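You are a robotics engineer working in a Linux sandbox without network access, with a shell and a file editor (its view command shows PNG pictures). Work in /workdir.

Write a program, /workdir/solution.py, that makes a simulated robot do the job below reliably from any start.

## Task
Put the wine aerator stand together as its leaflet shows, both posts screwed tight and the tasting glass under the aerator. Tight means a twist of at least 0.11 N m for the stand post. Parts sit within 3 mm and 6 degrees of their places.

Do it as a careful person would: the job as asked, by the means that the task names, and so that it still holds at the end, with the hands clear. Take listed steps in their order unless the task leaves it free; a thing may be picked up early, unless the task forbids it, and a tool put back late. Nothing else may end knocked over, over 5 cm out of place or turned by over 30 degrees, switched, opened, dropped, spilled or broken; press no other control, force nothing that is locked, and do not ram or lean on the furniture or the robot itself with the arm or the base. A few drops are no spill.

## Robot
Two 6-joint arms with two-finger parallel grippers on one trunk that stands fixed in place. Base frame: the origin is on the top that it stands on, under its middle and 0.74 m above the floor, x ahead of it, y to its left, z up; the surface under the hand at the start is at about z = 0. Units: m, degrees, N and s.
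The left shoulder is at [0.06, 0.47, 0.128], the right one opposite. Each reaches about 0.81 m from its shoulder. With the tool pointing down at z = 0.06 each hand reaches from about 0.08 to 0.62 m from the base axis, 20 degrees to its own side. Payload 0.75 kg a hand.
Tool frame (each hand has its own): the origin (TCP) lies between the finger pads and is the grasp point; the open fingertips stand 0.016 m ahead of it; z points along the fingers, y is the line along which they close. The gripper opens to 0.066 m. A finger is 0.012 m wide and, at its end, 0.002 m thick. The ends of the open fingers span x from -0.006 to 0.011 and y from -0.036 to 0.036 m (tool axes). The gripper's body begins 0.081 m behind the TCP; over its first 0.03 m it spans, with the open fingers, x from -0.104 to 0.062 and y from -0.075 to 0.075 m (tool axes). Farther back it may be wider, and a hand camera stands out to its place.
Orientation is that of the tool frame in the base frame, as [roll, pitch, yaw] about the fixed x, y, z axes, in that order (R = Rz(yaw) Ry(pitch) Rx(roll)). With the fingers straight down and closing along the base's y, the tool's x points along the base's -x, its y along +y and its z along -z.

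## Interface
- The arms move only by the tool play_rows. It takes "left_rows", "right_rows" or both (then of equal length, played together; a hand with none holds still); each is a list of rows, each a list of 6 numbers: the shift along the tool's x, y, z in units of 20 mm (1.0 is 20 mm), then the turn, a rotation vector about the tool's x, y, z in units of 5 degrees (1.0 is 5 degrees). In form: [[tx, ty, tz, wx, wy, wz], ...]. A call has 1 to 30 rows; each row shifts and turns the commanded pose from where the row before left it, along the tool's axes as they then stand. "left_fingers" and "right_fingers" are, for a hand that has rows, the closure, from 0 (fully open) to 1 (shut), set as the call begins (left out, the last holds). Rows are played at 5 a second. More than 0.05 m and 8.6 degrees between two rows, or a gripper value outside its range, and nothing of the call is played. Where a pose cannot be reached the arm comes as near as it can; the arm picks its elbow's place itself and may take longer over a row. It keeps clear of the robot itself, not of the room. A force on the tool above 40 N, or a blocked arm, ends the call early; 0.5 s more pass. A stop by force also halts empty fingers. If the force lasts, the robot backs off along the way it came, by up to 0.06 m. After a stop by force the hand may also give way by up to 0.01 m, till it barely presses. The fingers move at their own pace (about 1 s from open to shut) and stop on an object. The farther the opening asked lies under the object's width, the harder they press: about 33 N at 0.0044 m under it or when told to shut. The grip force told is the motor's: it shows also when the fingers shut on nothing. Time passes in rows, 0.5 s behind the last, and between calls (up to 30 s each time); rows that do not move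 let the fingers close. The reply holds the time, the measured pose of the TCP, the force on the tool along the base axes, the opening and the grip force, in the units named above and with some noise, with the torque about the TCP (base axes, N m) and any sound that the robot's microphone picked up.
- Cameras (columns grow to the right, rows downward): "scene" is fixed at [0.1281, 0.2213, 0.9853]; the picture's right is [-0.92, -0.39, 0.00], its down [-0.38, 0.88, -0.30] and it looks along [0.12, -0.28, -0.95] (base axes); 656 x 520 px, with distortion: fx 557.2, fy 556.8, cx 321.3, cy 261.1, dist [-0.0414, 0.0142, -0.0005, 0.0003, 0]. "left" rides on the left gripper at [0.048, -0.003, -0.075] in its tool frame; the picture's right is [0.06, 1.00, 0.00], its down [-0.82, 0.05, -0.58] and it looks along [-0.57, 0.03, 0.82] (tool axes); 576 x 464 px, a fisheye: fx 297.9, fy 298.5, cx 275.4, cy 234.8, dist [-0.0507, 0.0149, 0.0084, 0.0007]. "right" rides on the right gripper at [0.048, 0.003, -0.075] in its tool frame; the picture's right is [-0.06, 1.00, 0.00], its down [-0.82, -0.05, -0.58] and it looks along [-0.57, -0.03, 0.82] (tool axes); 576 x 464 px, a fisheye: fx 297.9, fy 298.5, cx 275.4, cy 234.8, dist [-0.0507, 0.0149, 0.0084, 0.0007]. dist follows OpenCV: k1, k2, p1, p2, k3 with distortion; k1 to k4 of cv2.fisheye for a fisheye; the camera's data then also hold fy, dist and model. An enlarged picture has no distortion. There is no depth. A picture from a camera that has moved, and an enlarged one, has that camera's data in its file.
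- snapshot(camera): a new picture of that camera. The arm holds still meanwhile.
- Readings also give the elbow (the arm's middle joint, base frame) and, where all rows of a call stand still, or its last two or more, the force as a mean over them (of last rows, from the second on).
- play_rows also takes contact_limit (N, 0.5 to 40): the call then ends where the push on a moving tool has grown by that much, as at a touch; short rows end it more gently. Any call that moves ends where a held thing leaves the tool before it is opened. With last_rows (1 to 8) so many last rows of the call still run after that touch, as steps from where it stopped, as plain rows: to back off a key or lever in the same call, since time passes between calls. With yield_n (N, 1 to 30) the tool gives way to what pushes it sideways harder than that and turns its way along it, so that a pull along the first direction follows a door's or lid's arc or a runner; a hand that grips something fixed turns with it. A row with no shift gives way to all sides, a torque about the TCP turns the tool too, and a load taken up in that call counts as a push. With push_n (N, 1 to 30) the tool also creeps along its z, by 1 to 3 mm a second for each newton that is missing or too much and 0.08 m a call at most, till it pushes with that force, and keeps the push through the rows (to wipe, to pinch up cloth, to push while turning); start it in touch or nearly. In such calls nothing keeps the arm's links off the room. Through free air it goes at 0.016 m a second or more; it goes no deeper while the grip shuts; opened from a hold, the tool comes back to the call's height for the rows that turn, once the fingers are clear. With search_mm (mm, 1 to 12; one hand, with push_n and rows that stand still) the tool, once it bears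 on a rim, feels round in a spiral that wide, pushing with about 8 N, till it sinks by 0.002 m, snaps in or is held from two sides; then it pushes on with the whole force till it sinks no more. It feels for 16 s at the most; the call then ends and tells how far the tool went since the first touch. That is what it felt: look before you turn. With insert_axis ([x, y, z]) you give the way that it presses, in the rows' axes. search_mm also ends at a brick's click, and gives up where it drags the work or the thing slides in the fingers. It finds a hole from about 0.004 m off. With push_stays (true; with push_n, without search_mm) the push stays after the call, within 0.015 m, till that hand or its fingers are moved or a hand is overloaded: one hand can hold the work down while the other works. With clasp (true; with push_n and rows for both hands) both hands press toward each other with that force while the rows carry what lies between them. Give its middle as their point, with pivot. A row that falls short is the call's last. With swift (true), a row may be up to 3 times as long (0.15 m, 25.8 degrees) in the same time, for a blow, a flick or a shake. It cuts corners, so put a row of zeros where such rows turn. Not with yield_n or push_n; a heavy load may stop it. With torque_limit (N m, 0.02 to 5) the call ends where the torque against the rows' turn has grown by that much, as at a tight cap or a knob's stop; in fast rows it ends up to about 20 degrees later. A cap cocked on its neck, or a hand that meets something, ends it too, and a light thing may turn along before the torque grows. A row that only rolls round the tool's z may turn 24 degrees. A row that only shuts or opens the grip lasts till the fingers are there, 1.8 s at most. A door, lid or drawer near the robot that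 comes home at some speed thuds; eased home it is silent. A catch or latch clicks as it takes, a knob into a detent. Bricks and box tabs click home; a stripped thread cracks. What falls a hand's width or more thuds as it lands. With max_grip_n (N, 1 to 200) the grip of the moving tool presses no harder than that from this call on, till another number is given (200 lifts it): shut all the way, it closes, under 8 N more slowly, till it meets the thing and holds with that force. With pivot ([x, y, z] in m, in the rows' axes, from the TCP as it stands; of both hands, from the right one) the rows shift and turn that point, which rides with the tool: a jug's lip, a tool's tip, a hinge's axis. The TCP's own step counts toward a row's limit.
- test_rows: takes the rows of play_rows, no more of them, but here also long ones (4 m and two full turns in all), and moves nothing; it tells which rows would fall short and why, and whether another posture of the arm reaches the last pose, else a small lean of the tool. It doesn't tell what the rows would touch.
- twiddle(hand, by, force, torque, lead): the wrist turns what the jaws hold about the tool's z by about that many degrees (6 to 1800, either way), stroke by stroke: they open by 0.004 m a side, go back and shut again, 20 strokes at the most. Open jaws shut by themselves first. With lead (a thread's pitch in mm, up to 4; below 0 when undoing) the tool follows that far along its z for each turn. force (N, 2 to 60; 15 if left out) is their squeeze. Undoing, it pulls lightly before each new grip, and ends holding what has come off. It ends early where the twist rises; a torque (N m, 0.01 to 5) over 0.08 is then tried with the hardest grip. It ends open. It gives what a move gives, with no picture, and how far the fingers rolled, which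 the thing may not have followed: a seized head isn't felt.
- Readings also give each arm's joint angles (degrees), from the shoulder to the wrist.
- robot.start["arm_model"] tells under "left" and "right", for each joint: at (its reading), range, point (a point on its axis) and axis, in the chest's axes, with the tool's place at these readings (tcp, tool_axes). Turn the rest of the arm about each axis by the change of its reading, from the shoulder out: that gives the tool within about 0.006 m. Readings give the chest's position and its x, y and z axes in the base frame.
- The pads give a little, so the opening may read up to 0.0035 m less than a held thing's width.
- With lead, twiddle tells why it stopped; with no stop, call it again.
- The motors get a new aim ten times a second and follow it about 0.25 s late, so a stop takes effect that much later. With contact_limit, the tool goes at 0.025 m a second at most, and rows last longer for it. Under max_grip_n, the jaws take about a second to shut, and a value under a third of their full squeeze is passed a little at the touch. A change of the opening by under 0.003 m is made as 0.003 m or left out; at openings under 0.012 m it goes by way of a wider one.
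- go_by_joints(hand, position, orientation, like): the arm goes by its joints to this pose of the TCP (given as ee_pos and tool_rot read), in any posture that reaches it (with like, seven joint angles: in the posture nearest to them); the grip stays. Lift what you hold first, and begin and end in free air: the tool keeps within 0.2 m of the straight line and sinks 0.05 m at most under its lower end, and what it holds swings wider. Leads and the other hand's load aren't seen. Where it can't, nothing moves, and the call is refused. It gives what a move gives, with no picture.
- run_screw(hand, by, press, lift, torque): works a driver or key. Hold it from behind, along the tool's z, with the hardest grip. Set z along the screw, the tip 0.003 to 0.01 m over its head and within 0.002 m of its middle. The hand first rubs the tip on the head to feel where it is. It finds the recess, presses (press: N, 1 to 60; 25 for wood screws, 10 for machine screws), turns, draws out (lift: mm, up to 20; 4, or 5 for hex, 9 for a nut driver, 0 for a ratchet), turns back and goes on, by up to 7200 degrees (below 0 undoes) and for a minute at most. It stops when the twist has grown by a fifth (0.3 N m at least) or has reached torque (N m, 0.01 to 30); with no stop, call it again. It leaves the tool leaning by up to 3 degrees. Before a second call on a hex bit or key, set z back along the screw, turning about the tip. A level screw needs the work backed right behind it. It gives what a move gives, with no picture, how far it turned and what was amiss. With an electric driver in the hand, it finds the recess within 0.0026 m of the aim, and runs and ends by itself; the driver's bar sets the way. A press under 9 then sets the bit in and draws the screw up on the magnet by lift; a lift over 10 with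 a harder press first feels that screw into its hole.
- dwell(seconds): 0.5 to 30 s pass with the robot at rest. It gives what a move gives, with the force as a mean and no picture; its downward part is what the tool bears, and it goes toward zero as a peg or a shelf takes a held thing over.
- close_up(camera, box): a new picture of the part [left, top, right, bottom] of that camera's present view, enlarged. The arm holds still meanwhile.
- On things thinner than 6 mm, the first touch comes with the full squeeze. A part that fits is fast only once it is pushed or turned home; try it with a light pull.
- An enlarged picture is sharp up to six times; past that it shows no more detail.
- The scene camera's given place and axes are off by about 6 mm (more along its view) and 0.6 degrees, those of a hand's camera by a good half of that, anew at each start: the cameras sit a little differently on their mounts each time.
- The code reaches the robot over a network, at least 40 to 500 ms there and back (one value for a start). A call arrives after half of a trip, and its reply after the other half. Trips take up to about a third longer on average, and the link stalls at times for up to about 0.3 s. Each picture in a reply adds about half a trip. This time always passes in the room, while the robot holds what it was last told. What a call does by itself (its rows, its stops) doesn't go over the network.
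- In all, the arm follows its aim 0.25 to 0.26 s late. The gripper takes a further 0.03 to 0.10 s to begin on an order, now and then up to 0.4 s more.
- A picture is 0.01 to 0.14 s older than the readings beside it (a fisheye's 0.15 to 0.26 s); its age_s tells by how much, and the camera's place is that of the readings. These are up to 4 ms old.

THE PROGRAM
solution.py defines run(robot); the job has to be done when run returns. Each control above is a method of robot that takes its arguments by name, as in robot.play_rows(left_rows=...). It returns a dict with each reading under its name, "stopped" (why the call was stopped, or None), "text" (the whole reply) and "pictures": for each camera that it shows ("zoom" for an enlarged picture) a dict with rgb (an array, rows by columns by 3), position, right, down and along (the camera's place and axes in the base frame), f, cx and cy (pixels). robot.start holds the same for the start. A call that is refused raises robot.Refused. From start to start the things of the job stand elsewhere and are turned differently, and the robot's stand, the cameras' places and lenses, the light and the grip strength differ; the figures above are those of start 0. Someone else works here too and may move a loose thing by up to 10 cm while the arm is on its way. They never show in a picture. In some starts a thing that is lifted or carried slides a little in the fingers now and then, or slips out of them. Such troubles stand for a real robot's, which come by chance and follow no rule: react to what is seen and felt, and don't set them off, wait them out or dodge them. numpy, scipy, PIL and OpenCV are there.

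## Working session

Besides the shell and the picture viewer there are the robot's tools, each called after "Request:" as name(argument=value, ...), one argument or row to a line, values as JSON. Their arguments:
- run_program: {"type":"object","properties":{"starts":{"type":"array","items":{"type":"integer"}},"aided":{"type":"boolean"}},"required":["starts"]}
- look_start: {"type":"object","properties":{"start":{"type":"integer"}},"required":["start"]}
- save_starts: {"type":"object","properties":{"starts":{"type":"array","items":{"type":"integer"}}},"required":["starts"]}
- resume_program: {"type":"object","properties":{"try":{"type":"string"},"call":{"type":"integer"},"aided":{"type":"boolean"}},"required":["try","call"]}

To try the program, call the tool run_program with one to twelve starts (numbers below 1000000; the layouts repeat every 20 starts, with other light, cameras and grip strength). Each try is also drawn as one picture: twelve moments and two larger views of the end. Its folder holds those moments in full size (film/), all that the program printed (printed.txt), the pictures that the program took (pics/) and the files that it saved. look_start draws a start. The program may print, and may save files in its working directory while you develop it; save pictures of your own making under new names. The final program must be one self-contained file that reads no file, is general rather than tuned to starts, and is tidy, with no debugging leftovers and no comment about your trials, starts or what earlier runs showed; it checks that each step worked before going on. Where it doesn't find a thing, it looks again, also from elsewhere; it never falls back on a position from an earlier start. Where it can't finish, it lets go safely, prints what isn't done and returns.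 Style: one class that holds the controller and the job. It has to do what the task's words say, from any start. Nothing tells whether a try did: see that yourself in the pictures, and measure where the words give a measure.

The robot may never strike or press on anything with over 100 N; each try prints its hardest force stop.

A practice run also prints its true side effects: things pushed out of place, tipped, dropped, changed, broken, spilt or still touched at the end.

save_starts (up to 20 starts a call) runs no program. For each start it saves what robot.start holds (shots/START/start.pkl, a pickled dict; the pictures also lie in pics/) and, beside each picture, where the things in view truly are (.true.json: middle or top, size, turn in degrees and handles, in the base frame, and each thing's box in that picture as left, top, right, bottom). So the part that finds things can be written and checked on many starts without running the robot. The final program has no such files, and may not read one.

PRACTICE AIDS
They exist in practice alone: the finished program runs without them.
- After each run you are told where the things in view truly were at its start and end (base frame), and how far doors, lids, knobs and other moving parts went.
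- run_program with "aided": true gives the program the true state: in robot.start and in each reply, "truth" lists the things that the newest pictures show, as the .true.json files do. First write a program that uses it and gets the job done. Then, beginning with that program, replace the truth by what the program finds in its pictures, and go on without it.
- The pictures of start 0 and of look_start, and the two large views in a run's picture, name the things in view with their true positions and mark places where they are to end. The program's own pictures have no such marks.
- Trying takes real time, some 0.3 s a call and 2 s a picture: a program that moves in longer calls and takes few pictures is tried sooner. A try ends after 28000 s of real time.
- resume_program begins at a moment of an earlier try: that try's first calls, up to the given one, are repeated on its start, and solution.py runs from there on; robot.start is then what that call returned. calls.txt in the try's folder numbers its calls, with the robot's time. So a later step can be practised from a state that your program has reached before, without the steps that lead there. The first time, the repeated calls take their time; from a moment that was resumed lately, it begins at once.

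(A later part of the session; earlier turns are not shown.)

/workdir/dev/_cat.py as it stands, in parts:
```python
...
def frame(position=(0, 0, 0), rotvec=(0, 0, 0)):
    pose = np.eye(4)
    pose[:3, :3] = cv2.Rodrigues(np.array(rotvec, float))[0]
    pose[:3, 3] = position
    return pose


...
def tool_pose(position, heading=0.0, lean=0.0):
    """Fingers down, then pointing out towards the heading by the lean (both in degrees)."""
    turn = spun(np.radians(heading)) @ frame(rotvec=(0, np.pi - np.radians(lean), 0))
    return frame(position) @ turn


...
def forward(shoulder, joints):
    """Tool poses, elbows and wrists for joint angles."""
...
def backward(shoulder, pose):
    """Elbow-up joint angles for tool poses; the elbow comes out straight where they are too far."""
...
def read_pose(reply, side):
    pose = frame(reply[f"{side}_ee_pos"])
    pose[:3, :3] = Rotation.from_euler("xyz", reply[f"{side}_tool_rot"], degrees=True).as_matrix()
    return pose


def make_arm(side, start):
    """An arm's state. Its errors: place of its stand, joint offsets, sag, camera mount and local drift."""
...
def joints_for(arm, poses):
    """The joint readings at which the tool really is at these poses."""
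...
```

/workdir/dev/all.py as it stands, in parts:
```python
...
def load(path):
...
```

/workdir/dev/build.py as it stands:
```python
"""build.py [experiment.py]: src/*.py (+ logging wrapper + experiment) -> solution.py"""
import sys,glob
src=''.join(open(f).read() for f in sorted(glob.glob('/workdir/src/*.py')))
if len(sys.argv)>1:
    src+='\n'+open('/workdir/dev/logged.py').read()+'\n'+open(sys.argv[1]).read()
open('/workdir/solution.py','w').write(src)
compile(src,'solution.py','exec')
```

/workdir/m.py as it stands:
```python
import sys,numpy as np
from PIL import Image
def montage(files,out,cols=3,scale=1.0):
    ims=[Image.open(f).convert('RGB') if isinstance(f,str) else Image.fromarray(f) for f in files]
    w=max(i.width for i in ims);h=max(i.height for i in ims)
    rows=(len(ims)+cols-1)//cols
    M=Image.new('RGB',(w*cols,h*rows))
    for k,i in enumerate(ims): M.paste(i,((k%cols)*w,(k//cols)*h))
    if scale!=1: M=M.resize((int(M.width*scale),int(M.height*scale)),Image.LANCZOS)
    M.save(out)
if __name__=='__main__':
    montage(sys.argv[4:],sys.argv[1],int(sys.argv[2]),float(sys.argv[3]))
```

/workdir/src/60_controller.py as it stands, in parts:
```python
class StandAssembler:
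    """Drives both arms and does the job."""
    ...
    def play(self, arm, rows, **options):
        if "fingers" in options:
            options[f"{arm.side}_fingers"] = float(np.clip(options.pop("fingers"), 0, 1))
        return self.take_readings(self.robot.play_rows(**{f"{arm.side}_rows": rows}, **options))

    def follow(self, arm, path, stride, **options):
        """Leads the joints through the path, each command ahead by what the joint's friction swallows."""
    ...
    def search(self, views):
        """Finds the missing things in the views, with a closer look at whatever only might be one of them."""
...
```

```bash
cd /workdir; cat > dev/show.py <<'E'
import sys,re
"""show.py run [from] [to] [-a]: compact debug log"""
a=[x for x in sys.argv[1:] if x!='-a'];lo=int(a[1]) if len(a)>1 else 0;hi=int(a[2]) if len(a)>2 else 10**9
for l in open(f'/workdir/runs/{a[0]}/debug.txt'):
    m=re.match(r'\[(\d+)\]',l)
    if m: n=int(m[1])
    if lo<=n<=hi and('-a' in sys.argv or re.search('PLAN|TROUBLE|wide|DONE',l)): print(re.sub(r'\s+',' ',l))
E
python3 dev/show.py 019_start3 39 -a | grep -v "stand 0.[3-9]" | cut -c1-120 | head -230
```

```text
[39] track dish 0.59 968 [-0.12 0.5 0.28 0. 0. 0. ] 
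[39] track post 0.62 903 [-0.82 0.72 1.1 0. 0. 0. ] 
[39] track post 0.66 1138 [-0.23 0.93 0.49 0. 0. 0. ] 
[39] track base 0.58 1390 [ 0.1 0.01 -0.26 0. -0. -0.03] 
[39] track aerator 0.67 1182 [-0.07 -0.01 0.04 0. 0. 0. ] 
[39] track glass 0.38 1044 [-0.18 0.35 0.74 0. 0. 0. ] 
[39] track bridge 0.68 1258 [ 0.01 -0.2 0.18 -0. 0. 0.09] 
[39] track strainer 0.61 987 [-0.47 0.01 0.33 0. 0. 0. ] 
[39] track block 0.71 748 [-0.25 -0.15 0.49 -0. 0. 0.11] 
[39] SEAT first post [ 90.1 317.39 -16.1 ] 0.0 0.91 
[39] PLAN first post L 20.0 1.59 True 
[43] track post 0.57 224 [ 0.21 0.33 -0.13 0. 0. 0. ] 
[48] at grasp [ 0.4 0.65 -1.13 0.16 0.24 0.15] 
[49] gap 0.0208 
[52] held 1 0.61 175 [-1.32 -0.74 -0.06 0.45 -0.81 -0.16] 
[55] held 1 0.64 175 [ 0.04 0.09 -0.04 -0.06 0. 0.02] 
[58] held 1 0.64 175 [-0.06 0.03 0.01 -0.01 -0.03 0. ] 
[59] line [-0.03 -1.4 23.5 ] 
[60] line [ 0.14 0.68 21.83] 
[61] line [-1.08 0.11 19.87] 
[62] line [ 0.35 0.66 11.09] 
[63] lower 8.3 [-0.19 1.24 9.47] 
[64] lower 5.5 [-0.41 1.64 6.56] 
[65] lower 2.6 [0. 0.7 6.06] 
[66] lower -0.2 [0.36 0.01 6.16] 
[68] held 1 0.64 177 [ 0.83 -0.14 1.76 0.06 0.13 -0.02] 
[68] SEAT first post [ 0.45 -0.22 4.22] 0.43 -35.04 
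[73] track post 0.68 223 [ 0.03 -0.16 -0.01 -0.08 0.02 -0. ] 
[73] SEAT first post [ 0.37 -0.29 4.12] 0.51 -35.08 
[79] track post 0.53 226 [ 0.2 0.42 3.22 -0.19 -0.06 -0. ] 
[88] track post 0.53 222 [-0.49 0.83 4.17 -0.07 -0. 0. ] 
[102] stroke 0.11 [ 0.03 -0.03 0. -0.01 0.02 0. 0.02 0. -0.01 0.01] 
[108] track post 0.53 222 [-0.54 0.75 2.92 -0.11 -0.02 0. ] 
[122] stroke 0.11 [ 0.05 0. 0.04 0.02 -0.03 0. 0.03 0.01 0.02 0.01] 
[128] track post 0.54 221 [-0.42 0.87 1.89 -0.12 0. -0. ] 
[143] stroke 0.11 [-0.06 0.02 0.01 0.03 0.01 0.04 0.02 0.05 0.06 0.04] 
[149] track post 0.54 221 [-0.45 0.81 1.05 -0.13 0. -0. ] 
[165] stroke 0.11 [ 0.04 -0. 0.01 0.03 0.05 0.02 0.21 0.24 0.3 ] 
[169] track post 0.59 227 [ 0.09 0.78 0.05 -0.02 -0.1 -0. ] 
[169] SEAT first post [0.06 0.78 0.05] 0.1 0.0 
[169] SEAT second post [ 88.86 110.1 -15.75] 0.0 2.01 
[169] PLAN second post L 0.0 1.5 True 
[174] track post 0.45 226 [ 0.38 0.19 -0.04 0. 0. 0. ] 
[181] at grasp [ 0.09 0.08 -0.43 -0.16 -0.25 -0.04] 
[182] gap 0.0208 
[185] held 1 0.52 147 [-4.04 -0.43 0.13 0.29 -2.47 0.01] 
[188] held 1 0.56 147 [ 0.18 -0.01 -0.12 0. 0.05 0. ] 
[191] held 1 0.56 147 [-0.02 -0.03 -0.03 0.02 -0.02 0. ] 
[192] line [-1.08 -1.21 24.08] 
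[193] line [ 0.82 2.94 20.33] 
[194] line [-0.41 1.22 17.58] 
[195] line [-0.31 0.99 14.18] 
[196] line [-1.82 1.35 20.91] 
[197] line [-1.37 0.86 18.52] 
[198] line [-0.66 -0.31 17.83] 
[199] line [ 2. 0.48 15.31] 
[200] line [-0.7 0.43 24.02] 
[201] line [ 0.73 -1.12 21.39] 
[202] line [ 0. -0.02 16.04] 
[203] line [-1.83 -0.31 15.49] 
[204] line [ 0.03 1.66 20.67] 
[205] line [-0.36 2.33 20.95] 
[206] line [ 2.36 -1.79 20.12] 
[207] line [-0.96 0.08 12.38] 
[208] lower 9.8 [-0.31 -0.59 10.53] 
[209] lower 7.3 [-0.41 -0.5 8.63] 
[210] lower 4.7 [ 0.05 -0.86 4.21] 
[211] lower 2.1 [-0.04 -0.76 4.11] 
[212] lower -0.4 [ 0.21 -1.01 4.15] 
[214] held 1 0.54 147 [ 0.21 -0.04 0.04 0.01 0.14 0. ] 
[214] SEAT second post [ 0.15 -0.49 3.94] 0.11 -40.14 
[219] track post 0.64 225 [ 0.02 -0.1 0.18 -0. 0.04 -0. ] 
[219] SEAT second post [-0.01 -0.51 4.12] 0.13 -40.14 
[223] track post 0.69 226 [ 0.11 -0.2 3.27 -0.04 0.01 0. ] 
[232] track post 0.71 222 [-0.37 -0.08 3.82 -0.06 -0.01 -0. ] 
[247] stroke 0.0862 [ 0.03 0.01 0. -0. -0.01 0.01 0.02 0. 0.02 0.04] 
[253] track post 0.7 222 [-0.13 -0.34 3.11 -0. -0.04 -0. ] 
[267] stroke 0.0862 [ 0.02 0.01 -0.01 0. 0.04 0. 0.01 -0.01 0. -0.01] 
[273] track post 0.7 221 [-0.22 -0.24 1.9 0.01 -0. -0. ] 
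[285] stroke 0.0862 [ 0.01 0. 0.01 0.05 0.06 0.01 0.04 0.02 0.05 -0.01] 
[291] track post 0.72 221 [-0.16 -0.3 0.93 0. -0.03 -0. ] 
[305] stroke 0.0862 [ 0.04 0.01 0.02 0.01 0.02 -0.03 0.07 0.29 0.25] 
[309] track post 0.58 225 [-0.68 -0.72 -0.12 -0.07 0.1 0. ] 
[309] SEAT second post [-0.65 -0.75 -0.12] 0.12 -0.0001 
[309] SEAT dish [-38.93 184.8 -12.38] 0.0 2.5 
[309] PLAN dish L 0.0 2.17 True 
[313] track dish 0.63 164 [0.66 0.34 0.21 0. 0. 0. ] 
[316] at grasp [-0.25 0.9 -0.82 0.05 0.01 0.49] 
[317] gap 0.0567 
[320] held 1 0.59 141 [-0.11 0.06 0.11 0.09 -0.36 -0. ] 
[320] TROUBLE the left arm has no free way 
[325] held 1 0.56 141 [ 0.02 -0.02 -0.04 0.08 0.05 0. ] 
[328] lower 5.5 [-0.85 0.41 5.09] 
[329] lower 2.7 [-0.56 0.07 1.77] 
[330] lower -0.2 [-0.34 -0.17 1.39] 
[331] lower -3.0 [-0.25 -0.27 1.29] 
[336] track dish 0.65 164 [-0.04 -0.34 -0.07 0.08 -0.03 -0. ] 
[339] SEAT dish [ 7.52 168.35 -12.36] 0.0 2.46 
[339] PLAN dish L 0.0 2.17 True 
[343] track dish 0.0 163 [0. 0. 0. 0. 0. 0.] 
[343] TROUBLE the dish is not where it was 
[384] track glass 0.35 1142 [ 0.68 0.28 -0.14 0. 0. 0. ] 
[384] track base 0.64 1109 [-0.06 -0.11 -0.4 0. 0. 0.13] 
[384] track aerator 0.66 1243 [ 0.21 -0.15 -0.44 0. 0. 0. ] 
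[384] track bridge 0.7 930 [-0.21 -0.15 0.23 0. -0. -0.08] 
[384] track strainer 0.56 1047 [-0. -0.09 -0.21 0. 0. 0. ] 
[384] track block 0.69 744 [ 0.06 -0.26 -0.12 0. -0. -0.04] 
[384] SEAT dish [ 39.12 248.27 -11.76] 0.0 2.38 
[384] PLAN dish L 0.0 2.2 True 
[388] track dish 0.64 163 [-0.41 0.1 -0.3 0. 0. 0. ] 
[392] at grasp [-0.56 0.48 0.07 0.25 0.23 0.05] 
[393] gap 0.0567 
[396] held 1 0.56 142 [-0.28 0.03 -0.45 0.15 -0.27 -0. ] 
[400] held 1 0.65 143 [ 0.1 -0.01 -0.12 -0.06 0.19 0. ] 
[403] held 1 0.65 143 [ 0.01 0. -0.02 -0.05 -0.01 0. ] 
[404] line [ 1.32 0.38 15.14] 
[405] line [ 0.92 -0.52 14.49] 
[406] line [-0.53 0.42 2.6 ] 
[407] line [-0.73 1.14 2.66] 
[408] line [-2. 2.58 10.08] 
[409] line [-0.28 -0.91 13.8 ] 
[410] line [ 0.61 -1.5 11.09] 
[411] line [-0.05 -0.72 6.41] 
[412] lower 4.1 [-0.44 0.28 2.78] 
[413] lower 1.7 [-0.59 1.12 2.03] 
[414] lower -0.6 [0.73 0.21 0.84] 
[415] lower -3.0 [ 0.88 0.18 -0.64] 
[417] held 1 0.72 143 [ 0.03 -0.02 -0.08 -0.04 0.01 0. ] 
[417] SEAT dish [ 0.82 -0.03 -0.62] 0.19 -95.13 
[422] track dish 0.7 164 [-0.05 0.12 -0.1 0.04 -0.01 0. ] 
[422] SEAT dish [ 0.76 -0.01 -0.62] 0.19 -95.14 
[422] SEAT glass [-141.94 142.25 -15.07] 0.0 2.31 
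[422] PLAN glass L 0.0 1.79 True 
[426] track glass 0.49 154 [ 0.17 -0.13 -0.45 0. 0. 0. ] 
[431] at grasp [-0.79 0.11 -0.6 0.24 0.02 -0.22] 
[432] gap 0.0546 
[435] held 1 0.56 107 [ 0.47 -0. -0.58 0.21 0.43 -0. ] 
[438] held 1 0.39 111 [ 2.21 0.06 1.2 0.56 1.04 -0.02] 
[441] held 1 0.45 124 [-0.61 -0.51 0.4 1.86 -0.02 0.01] 
[442] line [-0.8 -0.22 11.54] 
[443] line [-0.19 -0.57 11.59] 
[444] line [1.83 0.13 7.04] 
[445] line [-0.62 0.7 2.23] 
[446] line [-2.19 1.35 9.05] 
[447] line [ 0.62 -0.54 11.18] 
[448] line [ 0.36 -1.71 9.85] 
[449] line [ 0.5 -1.43 6.36] 
[450] line [-0.31 0.21 11.74] 
[451] line [-0.03 -0.23 8.64] 
[452] line [-0.29 -0.45 8.23] 
[453] line [ 0.5 -0.55 4.66] 
[454] lower 2.1 [0.18 0.31 2.04] 
[455] lower -0.4 [0.78 0.04 1.18] 
[456] lower -3.0 [0.78 0.04 1.18] 
[458] held 1 0.47 123 [-0.07 -0.3 0.03 0.28 -0.05 -0.01] 
[458] SEAT glass [ 0.25 -0.36 0.83] 0.38 5.13 
[463] track glass 0.54 154 [ 0.49 1.7 -1.09 1.37 0.75 -0. ] 
[463] SEAT glass [ 0.83 1.14 -0.23] 1.21 5.04 
[463] SEAT bridge [ 112.47 -227.63 -140.31] 0.0 1.31 
[463] PLAN bridge R 10.0 1.62 True 
[468] track bridge 0.57 193 [ 0.12 0.42 -0.52 0. -0. -0.05] 
[470] at grasp [-0.23 0.37 -1.02 -0.45 0.21 0.07] 
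[471] gap 0.051 
[474] held 1 0.53 158 [-0.04 0.05 0.7 0.09 -0.14 -0.08] 
[477] held 1 0.44 158 [ 0.75 -0.1 1.86 0.1 -0.1 0.07] 
[480] held 1 0.43 158 [-0.09 0.02 0.18 0.11 -0.05 -0.08] 
[481] line [-3.6 -1.29 25.13] 
[482] line [-2.1 1.32 19.53] 
[483] line [ 1.31 -0.14 14.3 ] 
[484] line [ 1.78 -0.34 13.61] 
[485] line [ 1.17 -1.34 20.49] 
[486] line [ 1.01 -0.98 22.08] 
[487] line [-0.19 -0.65 16.62] 
[488] line [-0.37 -0.77 16.73] 
[489] line [-0.48 -2.55 25.07] 
[490] line [ 0.2 0.07 22.88] 
[491] line [ 1.07 1.86 17.67] 
[492] line [-0.97 0.47 13.34] 
[493] line [-1.34 0.09 18.83] 
[494] line [-0.99 0.55 23.11] 
[495] line [ 0.59 1.89 19.46] 
[496] line [-0.12 0.43 16.97] 
[497] lower 14.1 [-0.8 0.09 15. ] 
[498] lower 11.3 [-0.69 0.54 11.8 ] 
[499] lower 8.4 [-0.33 0.32 7.22] 
[500] lower 5.6 [-0.23 0.4 3.41] 
[501] lower 2.7 [-0.02 0.51 0.22] 
[502] lower -0.1 [-0.01 0.48 0.32] 
[503] lower -3.0 [0.06 0.57 0.2 ] 
[505] held 1 0.44 158 [ 0.23 0.01 0.04 0.05 0.59 -0.05] 
[505] SEAT bridge [-0.77 -1.56 -0.09] 0.0 -0.55 
[510] track bridge 0.59 182 [-0.23 0.18 -0.52 0.4 -0.12 0.01] 
[510] SEAT bridge [-3.94 -1.49 -0.75] 0.0 -2.38 
[510] SEAT bridge [-3.94 -1.49 -0.75] 0.0 -2.38 
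[510] PLAN bridge R 20.0 1.59 True 
[514] track bridge 0.59 193 [0.12 0.33 0.1 0. 0. 0.01] 
[520] at grasp [ 0.5 -0.73 0.86 0.04 -0.01 -0.13] 
[521] gap 0.051 
[524] held 1 0.43 162 [ 0.57 0.02 -1.11 -0.19 0.33 -0.1 ] 
[527] stand 0.19 96 [-0.8 -3.4 0. -0. 0. -0.01] 
[527] stand wide 0.22 93 [-6.19 -2.41 0. -0. 0. -9.5 ] 
[527] held 1 0.42 161 [ 0.07 0. -0.04 0. 0.03 -0. ] 
[530] stand 0.0432 59 [-1.65 -2.45 0. -0. -0. -0.25] 
[530] stand wide 0.22 107 [ -0.68 24.74 0. -0. -0. -30.62] 
[530] held 1 0.41 162 [-0.07 -0.04 -0.05 -0.04 0. 0.1 ] 
[531] line [ 0.5 -4.4 30.78] 
[532] line [ 0.74 -2.27 31.44] 
[533] line [-0.99 -2.21 18.51] 
[534] line [-0.9 -2.52 14.11] 
[535] line [-2.33 -5.5 14.61] 
[536] line [ 1.15 -3.2 19.1 ] 
[537] line [ 3.6 -1.64 19.57] 
[538] line [ 0.58 -4.11 10.2 ] 
[539] line [-0.38 -5.61 20.22] 
[540] line [ 0.68 -4.08 23.7 ] 
[541] line [ 4.04 -2.04 25.04] 
[542] line [ 1.78 -3.22 13. ] 
[543] line [ 0.44 -5.41 21.58] 
[544] line [ 0.98 -4.65 23.49] 
[545] line [ 3.03 -1.48 22.48] 
[546] line [ 0.54 -3.35 13.2 ] 
[547] lower 10.5 [ 0.34 -3.45 12.1 ] 
[548] lower 7.8 [ 0.47 -2.92 10.21] 
[549] lower 5.1 [-0.3 -4.1 7.8] 
[550] lower 2.4 [ 0.12 -3.17 5. ] 
[551] lower -0.3 [-0.17 -3.2 1.01] 
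[552] lower -3.0 [ 0.22 -3.94 -1.91] 
[554] stand 0.0553 316 [0.36 0.1 0. 0. 0. 0.1 ] 
[554] stand wide 0.14 327 [ -1.98 6.88 0. 0. 0. -29.02] 
[554] TROUBLE the base is not where it was 
```

```bash
cd /workdir; for s in 5 6 4; do echo == $s; python3 dev/show.py 019_start$s | cut -c1-200; done
```

```text
== 5
[39] PLAN first post L 20.0 1.61 True 
[167] PLAN second post L 0.0 1.5 True 
[311] PLAN dish L 0.0 2.17 True 
[322] TROUBLE the left arm has no free way 
[344] PLAN dish R 0.0 2.17 True 
[356] TROUBLE the right arm was stopped: stopped in row 9 (right hand): the held thing left the tool; the commanded pose is now the measured one 
[398] PLAN dish L 0.0 2.15 True 
[411] TROUBLE the left arm was stopped: stopped in row 10 (left hand): the held thing left the tool; the commanded pose is now the measured one 
[453] PLAN dish L 0.0 2.15 True 
[470] TROUBLE the left arm has no free way 
[491] PLAN dish L 0.0 2.15 True 
[534] PLAN glass L 0.0 1.84 True 
[608] TROUBLE the left arm was stopped: stopped in row 4 (left hand): the force on the tool passed its limit at 46 N (the readings are from after the stop); the commanded pose is now the measured one 
[626] PLAN glass R 0.0 inf (array([0.22, 0.01, 0.01]), np.float64(0.0)) 
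[626] TROUBLE no hand can take the glass to its place 
[666] PLAN glass R 70.0 5.01 True 
[667] TROUBLE the right arm has no free way 
[669] PLAN glass R 70.0 5.01 True 
[670] TROUBLE the right arm has no free way 
== 6
[39] PLAN first post L 30.0 1.68 True 
[167] PLAN second post L 10.0 1.52 True 
[295] PLAN dish R 0.0 2.17 True 
[332] PLAN glass R 0.0 1.71 True 
[373] PLAN bridge R 0.0 1.53 True 
[417] PLAN bridge R 0.0 1.52 True 
[432] stand wide 0.0618 172 [-5.83 3.47 0. 0. 0. -7.16] 
[432] TROUBLE the base is not where it was 
[435] TROUBLE the bridge cannot be set down the way it is held 
[438] TROUBLE the bridge cannot be set down the way it is held 
[441] TROUBLE the bridge cannot be set down the way it is held 
[443] TROUBLE the right arm cannot reach far enough 
[445] TROUBLE the right arm cannot reach far enough 
[447] TROUBLE the right arm cannot reach far enough 
[449] TROUBLE the right arm cannot reach far enough 
[451] TROUBLE the right arm cannot reach far enough 
== 4
[39] PLAN first post L 30.0 1.67 True 
[180] PLAN second post L 10.0 1.52 True 
[308] PLAN dish L 0.0 inf (array([0.18, 0.18, 0.01]), np.float64(0.0)) 
[308] TROUBLE no hand can take the dish to its place 
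[349] PLAN dish L 0.0 inf (array([0.18, 0.18, 0.01]), np.float64(0.0)) 
[349] TROUBLE no hand can take the dish to its place 
[389] PLAN dish L 0.0 inf (array([0.18, 0.18, 0.01]), np.float64(0.0)) 
[389] TROUBLE no hand can take the dish to its place 
[429] PLAN dish L 0.0 inf (array([0.18, 0.18, 0.01]), np.float64(8.537736462515939e-07)) 
[429] TROUBLE no hand can take the dish to its place 
[469] PLAN dish L 0.0 inf (array([0.18, 0.18, 0.01]), np.float64(0.0)) 
[469] TROUBLE no hand can take the dish to its place 
[509] PLAN dish L 0.0 inf (array([0.18, 0.18, 0.01]), np.float64(0.0)) 
[509] TROUBLE no hand can take the dish to its place 
```

```bash
cd /workdir; cat dev/fine.py; cat dev/base.py | head -30
```

```text
from lib import *
L=load(sys.argv[1]+'/log.pkl');side=sys.argv[2];a,b=int(sys.argv[3]),int(sys.argv[4])
arm=make_arm(side,L[0][2]);C=read_pose(L[0][2],side);q0=backward(arm.shoulder,C);c0=q0
for i,e in enumerate(L):
    if e[0]!='play_rows':continue
    for r in e[1].get(side+'_rows',[]): C=C@frame(np.array(r[:3])*.02,np.radians(np.array(r[3:])*5))
    q=backward(arm.shoulder,read_pose(e[2],side));c=backward(arm.shoulder,C)
    if a<=i<=b and np.abs(c-c0).max()>1e-5: print(i,'dc',np.degrees(c-c0),'dq',np.degrees(q-q0),'lag',np.degrees(c-q))
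    q0,c0=q,c
print(np.degrees(friction_band(q)))
import numpy as np, pickle, time, cv2
from scipy.spatial.transform import Rotation as Rot
def pose(r,h):
    T=np.eye(4);T[:3,:3]=Rot.from_euler('xyz',r[h+'_tool_rot'],degrees=True).as_matrix();T[:3,3]=r[h+'_ee_pos'];return T
def mk(p,yaw=0,tilt=0,roll=0):
    """tool down, turned about its z by roll, leaned forward by tilt, then yawed"""
    T=np.eye(4);T[:3,:3]=Rot.from_euler('ZYZ',[yaw,-tilt,roll],degrees=True).as_matrix()@np.diag([-1,1,-1.]);T[:3,3]=p;return T
def rows(A,B,step=0.025,ang=7):
    d=B[:3,3]-A[:3,3]; w=Rot.from_matrix(A[:3,:3].T@B[:3,:3]).as_rotvec()
    n=int(max(1,np.ceil(np.linalg.norm(d)/step),np.ceil(np.degrees(np.linalg.norm(w))/ang)))
    out=[];R=A[:3,:3]
    for i in range(n):
        out.append([float(x) for x in list(R.T@d/n/0.02)+list(np.degrees(w)/n/5)]); R=R@Rot.from_rotvec(w/n).as_matrix()
    return out
class Logged:
    def __init__(s,robot):
        s.r=robot;s.start=robot.start;s.Refused=robot.Refused;s.log=[];s.note=None;s.add('start',{},robot.start)
    def add(s,n,k,r):
        r=dict(r)
        r['pictures']={c:dict(p,rgb=cv2.imencode('.png',p['rgb'])[1]) for c,p in r.get('pictures',{}).items()}
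        with open('log.pkl','ab') as f: pickle.dump((n,k,r,s.note),f)
    def __getattr__(s,n):
        def f(**k):
            r=getattr(s.r,n)(**k); s.add(n,k,r); return r
        return f
def load(path):
    out=[]
    with open(path,'rb') as f:
        while True:
            try: e=pickle.load(f)
```

```bash
cd /workdir; export OMP_NUM_THREADS=1; python3 dev/fine.py runs/019_start3 left 188 210 | cut -c1-170; python3 dev/fine.py runs/019_start3 right 478 498 | cut -c1-170
```

```text
188 dc [ 0.37 -1.56  1.82 -0.57 -1.09  0.72] dq [-0.01 -0.11  1.16 -0.61 -0.96  1.02] lag [ 0.1  -1.3   0.3  -0.11 -0.11  0.03]
191 dc [ 0.19 -0.2   0.17  0.14 -0.29 -0.18] dq [ 0.1  -0.5   0.66 -0.06 -0.79  0.02] lag [ 0.2  -0.98 -0.19  0.09  0.37 -0.16]
192 dc [ 0.09  1.3   0.59  0.15 -0.29 -0.19] dq [ 0.22 -0.09  0.89  0.37 -0.42 -0.17] lag [ 0.07  0.41 -0.48 -0.13  0.5  -0.18]
193 dc [-0.3   0.42 -0.27 -0.22 -0.43 -0.04] dq [-0.05  0.36 -0.08 -0.29 -0.16 -0.17] lag [-0.18  0.47 -0.68 -0.06  0.24 -0.05]
194 dc [-0.08  0.07  1.21  0.1  -0.63  0.29] dq [-0.    0.08  0.51 -0.   -0.59 -0.  ] lag [-0.26  0.45  0.02  0.04  0.2   0.25]
195 dc [-0.08 -0.02 -2.53  0.07  1.88  0.16] dq [-0.12  0.28 -1.73 -0.01  1.9   0.07] lag [-0.22  0.16 -0.77  0.13  0.18  0.34]
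196 dc [ 0.04 -1.31  1.32  0.08 -0.81  0.09] dq [ 0.03  0.05  0.37 -0.03 -0.51  0.13] lag [-0.21 -1.2   0.18  0.24 -0.11  0.3 ]
197 dc [ 0.01 -0.35  0.67  0.11 -0.86 -0.06] dq [-0.05 -0.43  0.83  0.08 -0.98  0.07] lag [-0.15 -1.12  0.03  0.27  0.    0.17]
198 dc [ 0.26  0.09  0.54  0.03 -0.56 -0.26] dq [ 0.02 -0.06  0.59  0.46 -0.73  0.05] lag [ 0.08 -0.97 -0.02 -0.16  0.17 -0.15]
199 dc [ 0.04  1.21 -2.51 -0.43  1.99 -0.16] dq [-0.    0.01 -1.68 -0.43  1.96 -0.13] lag [ 0.12  0.24 -0.86 -0.16  0.2  -0.18]
200 dc [ 0.04  0.11  1.22  0.   -0.75 -0.04] dq [ 0.01  0.05  0.41  0.05 -0.82 -0.08] lag [ 0.15  0.3  -0.05 -0.21  0.27 -0.15]
201 dc [ 0.03  0.08  0.56 -0.05 -0.5   0.02] dq [ 0.01 -0.01  1.04 -0.02 -0.81 -0.1 ] lag [ 0.17  0.39 -0.53 -0.24  0.57 -0.03]
202 dc [ 0.02  0.1   0.03 -0.03 -0.25  0.26] dq [ 0.02  0.03  0.05 -0.35  0.08  0.1 ] lag [ 0.17  0.46 -0.56  0.09  0.24  0.13]
203 dc [-0.01  0.06 -2.01  0.32  1.78  0.05] dq [ 0.03  0.14 -1.21  0.44  1.32  0.05] lag [ 0.13  0.38 -1.36 -0.03  0.71  0.13]
204 dc [-0.04 -0.11  0.94 -0.12 -0.53 -0.02] dq [ 0.03 -0.02 -0.02 -0.05  0.17  0.02] lag [ 0.06  0.29 -0.4  -0.1   0.01  0.08]
205 dc [-0.26 -0.07  0.66 -0.06 -1.05 -0.05] dq [-0.02  0.04  0.06  0.04 -1.    0.01] lag [-0.18  0.18  0.2  -0.2  -0.04  0.02]
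206 dc [-0.05 -0.09  1.14 -0.11 -0.62 -0.08] dq [-0.02 -0.03  1.55 -0.3  -0.95 -0.06] lag [-0.21  0.12 -0.21 -0.01  0.29 -0.  ]
207 dc [-0.03 -0.01  0.92  0.19 -0.83 -0.04] dq [ 0.01 -0.05  0.43  0.01 -0.61  0.02] lag [-0.25  0.16  0.28  0.16  0.06 -0.06]
208 dc [ 0.    0.07  0.44  0.   -0.47 -0.07] dq [-0.   -0.01  0.38 -0.   -0.37 -0.  ] lag [-0.25  0.24  0.34  0.16 -0.04 -0.13]
209 dc [ 0.    0.33  0.44  0.   -0.47 -0.08] dq [-0.    0.31  0.33  0.04 -0.55 -0.  ] lag [-0.25  0.26  0.44  0.12  0.04 -0.2 ]
210 dc [ 0.   -1.27  0.42  0.   -0.46 -0.05] dq [-0.   -0.03  0.07 -0.   -0.04 -0.  ] lag [-0.24 -0.98  0.79  0.12 -0.38 -0.25]
[0.15 0.34 0.41 0.05 0.1  0.15]
480 dc [-0.21  1.62 -1.12  0.4   0.9  -0.09] dq [-0.    0.18 -0.71  0.52  1.36 -0.27] lag [-0.18 -0.01  0.46  0.37 -1.05 -0.26]
481 dc [-0.2   0.27  1.39 -0.16 -1.13  0.11] dq [ 0.02  0.47  0.27 -0.03 -0.88 -0.11] lag [-0.4  -0.22  1.58  0.24 -1.31 -0.04]
482 dc [-0.23 -1.55  1.29 -0.13 -1.02  0.16] dq [-0.3  -0.18  1.31 -0.24 -1.14  0.04] lag [-0.33 -1.6   1.56  0.35 -1.18  0.07]
483 dc [ 0.07 -0.41  0.83  0.1  -0.68  0.05] dq [-0.09  0.04  0.06  0.1  -0.05 -0.09] lag [-0.16 -2.05  2.33  0.35 -1.81  0.22]
484 dc [ 0.22 -0.07 -2.51  0.    1.71  0.34] dq [ 0.04 -0.16 -1.04 -0.1   1.05  0.49] lag [ 0.02 -1.95  0.86  0.45 -1.15  0.07]
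485 dc [ 0.13  0.04  0.03  0.1  -0.15 -0.21] dq [ 0.03 -0.11 -0.1  -0.   -0.02  0.05] lag [ 0.12 -1.8   0.99  0.56 -1.28 -0.19]
486 dc [ 0.1   0.03  1.62  0.1  -0.86 -0.33] dq [-0.02 -0.48  1.92  0.36 -1.47 -0.07] lag [ 0.24 -1.29  0.69  0.3  -0.67 -0.45]
487 dc [ 0.12  0.29 -0.03 -0.26 -0.07 -0.31] dq [ 0.01  0.07 -0.15  0.01  0.19 -0.38] lag [ 0.35 -1.06  0.8   0.03 -0.92 -0.38]
488 dc [ 0.11  1.02 -2.58 -0.27  2.03  0.26] dq [ 0.07 -0.13 -1.4  -0.39  1.43  0.03] lag [ 0.39  0.09 -0.37  0.16 -0.32 -0.14]
489 dc [ 0.03  0.71 -0.26  0.13 -0.46  0.17] dq [ 0.06  0.61 -0.63  0.05 -0.07 -0.03] lag [ 0.36  0.19 -0.01  0.24 -0.71  0.06]
490 dc [-0.03 -0.06  1.68  0.08 -0.89  0.13] dq [ 0.06  0.28  0.53 -0.1  -0.85  0.02] lag [ 0.28 -0.14  1.14  0.41 -0.74  0.17]
491 dc [-0.09 -1.52  1.61  0.17 -0.75  0.05] dq [-0.01 -0.08  0.92  0.28 -0.13  0.05] lag [ 0.19 -1.59  1.82  0.3  -1.37  0.17]
492 dc [-0.09 -0.03 -2.63 -0.1   1.61  0.2 ] dq [ 0.03 -0.02 -1.02 -0.03  0.91 -0.02] lag [ 0.07 -1.6   0.21  0.23 -0.67  0.39]
493 dc [-0.11 -0.1  -0.03 -0.07 -0.13  0.15] dq [-0.02  0.06 -0.92  0.04  0.54  0.13] lag [-0.01 -1.76  1.1   0.12 -1.34  0.42]
494 dc [-0.08 -0.29  1.68 -0.12 -1.34 -0.03] dq [ 0.02 -0.45  1.55 -0.23 -1.78  0.08] lag [-0.11 -1.6   1.23  0.23 -0.9   0.31]
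495 dc [-0.1  -0.02  1.03  0.11 -0.48 -0.18] dq [-0.03 -0.22  0.84  0.03 -0.26  0.04] lag [-0.19 -1.4   1.42  0.32 -1.12  0.1 ]
496 dc [-0.08  0.19  0.19  0.08 -0.   -0.21] dq [ 0.01  0.02  0.32  0.08 -0.08 -0.01] lag [-0.27 -1.23  1.29  0.32 -1.04 -0.1 ]
497 dc [ 0.    0.04  0.75  0.   -0.63 -0.06] dq [-0.01 -0.13  0.85  0.05 -0.81 -0.03] lag [-0.27 -1.06  1.19  0.27 -0.87 -0.13]
498 dc [ 0.    0.04  0.73 -0.05 -0.62 -0.06] dq [-0.07 -0.04  0.95  0.05 -0.77 -0.11] lag [-0.2  -0.97  0.97  0.17 -0.72 -0.07]
[0.15 0.65 0.42 0.05 0.1  0.15]
```

```bash
cd /workdir; export OMP_NUM_THREADS=1; cat > dev/lagdata.py <<'E'
from lib import *
import re
out=[]
for run in sys.argv[1:]:
    L=[];
    with open(f'/workdir/runs/{run}/log.pkl','rb') as f:
        while True:
            try: e=pickle.load(f)
            except EOFError: break
            if L: e[2].pop('pictures',None)
            L.append(e)
    line={int(m[1])-1 for l in open(f'/workdir/runs/{run}/debug.txt') if (m:=re.match(r'\[(\d+)\]\s+line',l))}
    for side in('left','right'):
        arm=make_arm(side,L[0][2]);C=read_pose(L[0][2],side)
        for i,e in enumerate(L):
            if e[0]!='play_rows' or side+'_rows' not in e[1]:continue
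            for r in e[1][side+'_rows']: C=C@frame(np.array(r[:3])*.02,np.radians(np.array(r[3:])*5))
            P=read_pose(e[2],side)
            if e[2]['stopped']: C=P
            out.append(dict(run=run,side=side,i=i,line=i in line,c=backward(arm.shoulder,C),q=backward(arm.shoulder,P),C=C,P=P,rows=np.array(e[1][side+'_rows']),t=e[2]['time'],stopped=e[2]['stopped'],F=e[2][side+'_ft_force'],sh=arm.shoulder))
pickle.dump(out,open('/workdir/cache/lag.pkl','wb'))
E
python3 dev/lagdata.py 019_start3 019_start4 019_start5 019_start6; cat > dev/t14.py <<'E'
from lib import *
D=pickle.load(open('/workdir/cache/lag.pkl','rb'))
# sequences of line steps
seqs=[];cur=[]
for a,b in zip(D,D[1:]):
    if b['line']: cur.append((a,b))
    elif cur: seqs.append(cur);cur=[]
R=[];A=[]
for s in seqs:
    if len(s)<8: continue
    lag=np.degrees([b['c']-b['q'] for a,b in s]);dq=np.degrees([b['q']-a['q'] for a,b in s]);lag-=lag.mean(0)
    R.append(lag);A.append(np.hstack([lag[1:],lag[:-1]]))
R=np.vstack(R);A=np.vstack(A);print(len(R),R.std(0));print(np.corrcoef(R.T));print('auto',np.diag(np.corrcoef(A.T)[:6,6:]))
# zero rows
Z=np.array([np.degrees(b['q']-a['q']) for a,b in zip(D,D[1:]) if a['side']==b['side'] and a['run']==b['run'] and not b['rows'].any() and len(b['rows'])==1]);print('zero',len(Z),np.round(Z.std(0),3))
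# pure rolls
for lo,hi in((1,3),(3,9)):
  Z=np.array([np.degrees(b['q']-a['q']-b['c']+a['c']) for a,b in zip(D,D[1:]) if b['rows'].any() and not b['rows'][:,[0,1,3,4]].any() and lo<=len(b['rows'])<hi]);print('roll',len(Z),np.round(Z.std(0),3));print(np.corrcoef(Z.T))
E
python3 dev/t14.py
```

```text
Traceback (most recent call last):
  File "/workdir/dev/lagdata.py", line 14, in <module>
    arm=make_arm(side,L[0][2]);C=read_pose(L[0][2],side)
  File "/workdir/dev/_cat.py", line 511, in make_arm
    gap=start[f"{side}_finger_gap"], mount=inverse(pose) @ make_view(start["pictures"][side]).pose,
                                                           ~~~~~~~~~^^^^^^^^^^^^^^^^^^^^^^^^^
  File "/workdir/dev/_cat.py", line 155, in make_view
    view.usable[3:-3, 3:-3] = 1
    ~~~~~~~~~~~^^^^^^^^^^^^
IndexError: too many indices for array: array is 1-dimensional, but 2 were indexed
Traceback (most recent call last):
  File "/workdir/dev/t14.py", line 2, in <module>
    D=pickle.load(open('/workdir/cache/lag.pkl','rb'))
                  ~~~~^^^^^^^^^^^^^^^^^^^^^^^^^^^^^^^
FileNotFoundError: [Errno 2] No such file or directory: '/workdir/cache/lag.pkl'
```

```bash
cd /workdir; export OMP_NUM_THREADS=1; python3 - <<'E'
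s=open('dev/lagdata.py').read()
s=s.replace("            if L: e[2].pop('pictures',None)\n","            if L: e[2].pop('pictures',None)\n            else:\n                for p in e[2]['pictures'].values(): p['rgb']=cv2.imdecode(p['rgb'],1)\n")
open('dev/lagdata.py','w').write(s)
E
python3 dev/lagdata.py 019_start3 019_start4 019_start5 019_start6; python3 dev/t14.py
```

```text
196 [0.21 0.68 0.48 0.13 0.28 0.2 ]
[[ 1.    0.1  -0.03  0.03  0.1   0.25]
 [ 0.1   1.   -0.35 -0.14  0.38 -0.06]
 [-0.03 -0.35  1.    0.13 -0.72 -0.04]
 [ 0.03 -0.14  0.13  1.   -0.08 -0.08]
 [ 0.1   0.38 -0.72 -0.08  1.    0.07]
 [ 0.25 -0.06 -0.04 -0.08  0.07  1.  ]]
auto [0.84 0.4  0.2  0.37 0.13 0.67]
zero 344 [0.03 0.04 0.08 0.03 0.07 0.05]
roll 52 [0.04 0.06 0.14 0.11 0.17 0.34]
[[ 1.    0.06 -0.04  0.1  -0.13  0.01]
 [ 0.06  1.   -0.14  0.26  0.06 -0.1 ]
 [-0.04 -0.14  1.    0.26 -0.53 -0.17]
 [ 0.1   0.26  0.26  1.    0.05 -0.23]
 [-0.13  0.06 -0.53  0.05  1.    0.19]
 [ 0.01 -0.1  -0.17 -0.23  0.19  1.  ]]
roll 298 [0.04 0.06 0.11 0.06 0.12 0.26]
[[ 1.    0.05 -0.06 -0.36 -0.02  0.06]
 [ 0.05  1.   -0.98  0.02  0.74 -0.06]
 [-0.06 -0.98  1.   -0.03 -0.77  0.09]
 [-0.36  0.02 -0.03  1.    0.04 -0.08]
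 [-0.02  0.74 -0.77  0.04  1.   -0.06]
 [ 0.06 -0.06  0.09 -0.08 -0.06  1.  ]]
```

```bash
cd /workdir; cat > dev/e8.py <<'E'
def run(robot):
    job=StandAssembler(robot);arm=job.arms[0]
    job.follow(arm,[joints_for(arm,tool_pose((.324,.03,.2),-40,10))],.04)
    Z=[0.]*6
    def dz(mm_,n=1): return [[0,0,mm_/20/n,0,0,0]]*n
    def trial(name,seq,n=12):
        out=[]
        for k in range(n):
            for rows,opt in seq: r=job.play(arm,rows,**opt)
            out.append(np.r_[forward(arm.shoulder,arm.joints)[0][:3,3]*1e3,np.degrees(arm.joints)])
        out=np.array(out);print(f'{name:26}',out[2:].std(0),flush=True)
    trial('zero',[([Z],{})],8)
    trial('tiny .002mm',[(dz(.002),{})])
    trial('tiny .1mm updown',[(dz(-.1)+dz(.1),{})])
    trial('6mm 1row',[(dz(-6)+[Z]*3+dz(6)+[Z],{})])
    trial('6mm 1row 6zero',[(dz(-6)+[Z]*3+dz(6)+[Z]*6,{})])
    trial('6mm 12rows',[(dz(-6)+[Z]*3+dz(6,12)+[Z],{})])
    trial('6mm +tiny',[(dz(-6.01)+[Z]*3+dz(6)+dz(.01,5),{})])
    trial('6mm 2calls',[(dz(-6),{}),(dz(6)+[Z],{})])
    trial('6mm 2calls nozero',[(dz(-6),{}),(dz(6),{})])
    trial('6mm limit',[(dz(-6),{}),(dz(6)+[Z],dict(contact_limit=30))])
    trial('30mm 1call',[(dz(-30,2)+[Z]*3+dz(30,2)+[Z],{})])
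E
python3 dev/build.py dev/e8.py
```

```text
(no output)
```

Request:
run_program(
  starts=[3],
  aided=true,
)

```text
start 3: the program ran to its end; ended at 300 s after 165 calls; force stops 0; side effects: none; picture: runs/020_start3/film.png
truly, at the start (base frame, m): steel drip dish middle [0.288, 0.186, 0.018], turned 96.0 degrees; stemless tasting glass middle [0.183, 0.145, 0.046], turned 70.0 degrees; oak bridge middle [0.429, -0.23, 0.026], turned -90.0 degrees; wine aerator middle [0.206, -0.009, 0.053], turned -123.0 degrees; sediment strainer middle [0.197, -0.265, 0.023], turned -153.0 degrees; stand post middle [0.414, 0.17, 0.084], turned -90.0 degrees; stand post middle [0.414, 0.255, 0.084], turned -90.0 degrees; slate stand base middle [0.324, 0.0, 0.024], turned -90.0 degrees; aerator stand work board middle [0.344, 0.0, 0.031], turned -90.0 degrees; aerator stand leaflet middle [0.632, -0.084, 0.133], turned -92.0 degrees
truly, at the end (base frame, m): steel drip dish middle [0.288, 0.186, 0.018], turned 96.0 degrees; stemless tasting glass middle [0.183, 0.145, 0.046], turned 70.0 degrees; oak bridge middle [0.429, -0.23, 0.026], turned -90.0 degrees; wine aerator middle [0.206, -0.009, 0.053], turned -123.0 degrees; sediment strainer middle [0.197, -0.265, 0.023], turned -153.0 degrees; stand post middle [0.414, 0.17, 0.084], turned -90.0 degrees; stand post middle [0.414, 0.255, 0.084], turned -90.0 degrees; slate stand base middle [0.324, 0.0, 0.024], turned -90.0 degrees; aerator stand work board middle [0.344, 0.0, 0.031], turned -90.0 degrees; aerator stand leaflet middle [0.632, -0.084, 0.133], turned -92.0 degrees
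zero                       [0.07 0.17 0.05 0.01 0.02 0.03 0.03 0.06 0.04]
tiny .002mm                [0.03 0.17 0.07 0.01 0.03 0.05 0.01 0.05 0.02]
tiny .1mm updown           [0.07 0.11 0.14 0.02 0.04 0.05 0.04 0.03 0.02]
6mm 1row                   [0.17 0.26 0.59 0.02 0.02 0.11 0.03 0.1  0.03]
6mm 1row 6zero             [0.19 0.37 0.84 0.01 0.03 0.17 0.03 0.1  0.03]
6mm 12rows                 [0.1  0.15 0.45 0.01 0.04 0.12 0.02 0.1  0.01]
6mm +tiny                  [0.24 0.19 0.52 0.03 0.02 0.09 0.04 0.08 0.03]
6mm 2calls                 [0.17 0.29 0.9  0.01 0.03 0.2  0.03 0.13 0.04]
6mm 2calls nozero          [0.25 0.34 0.65 0.01 0.03 0.15 0.03 0.11 0.04]
6mm limit                  [0.17 0.19 0.68 0.02 0.02 0.14 0.03 0.1  0.04]
30mm 1call                 [0.3  0.49 1.47 0.02 0.07 0.33 0.03 0.15 0.03]
```

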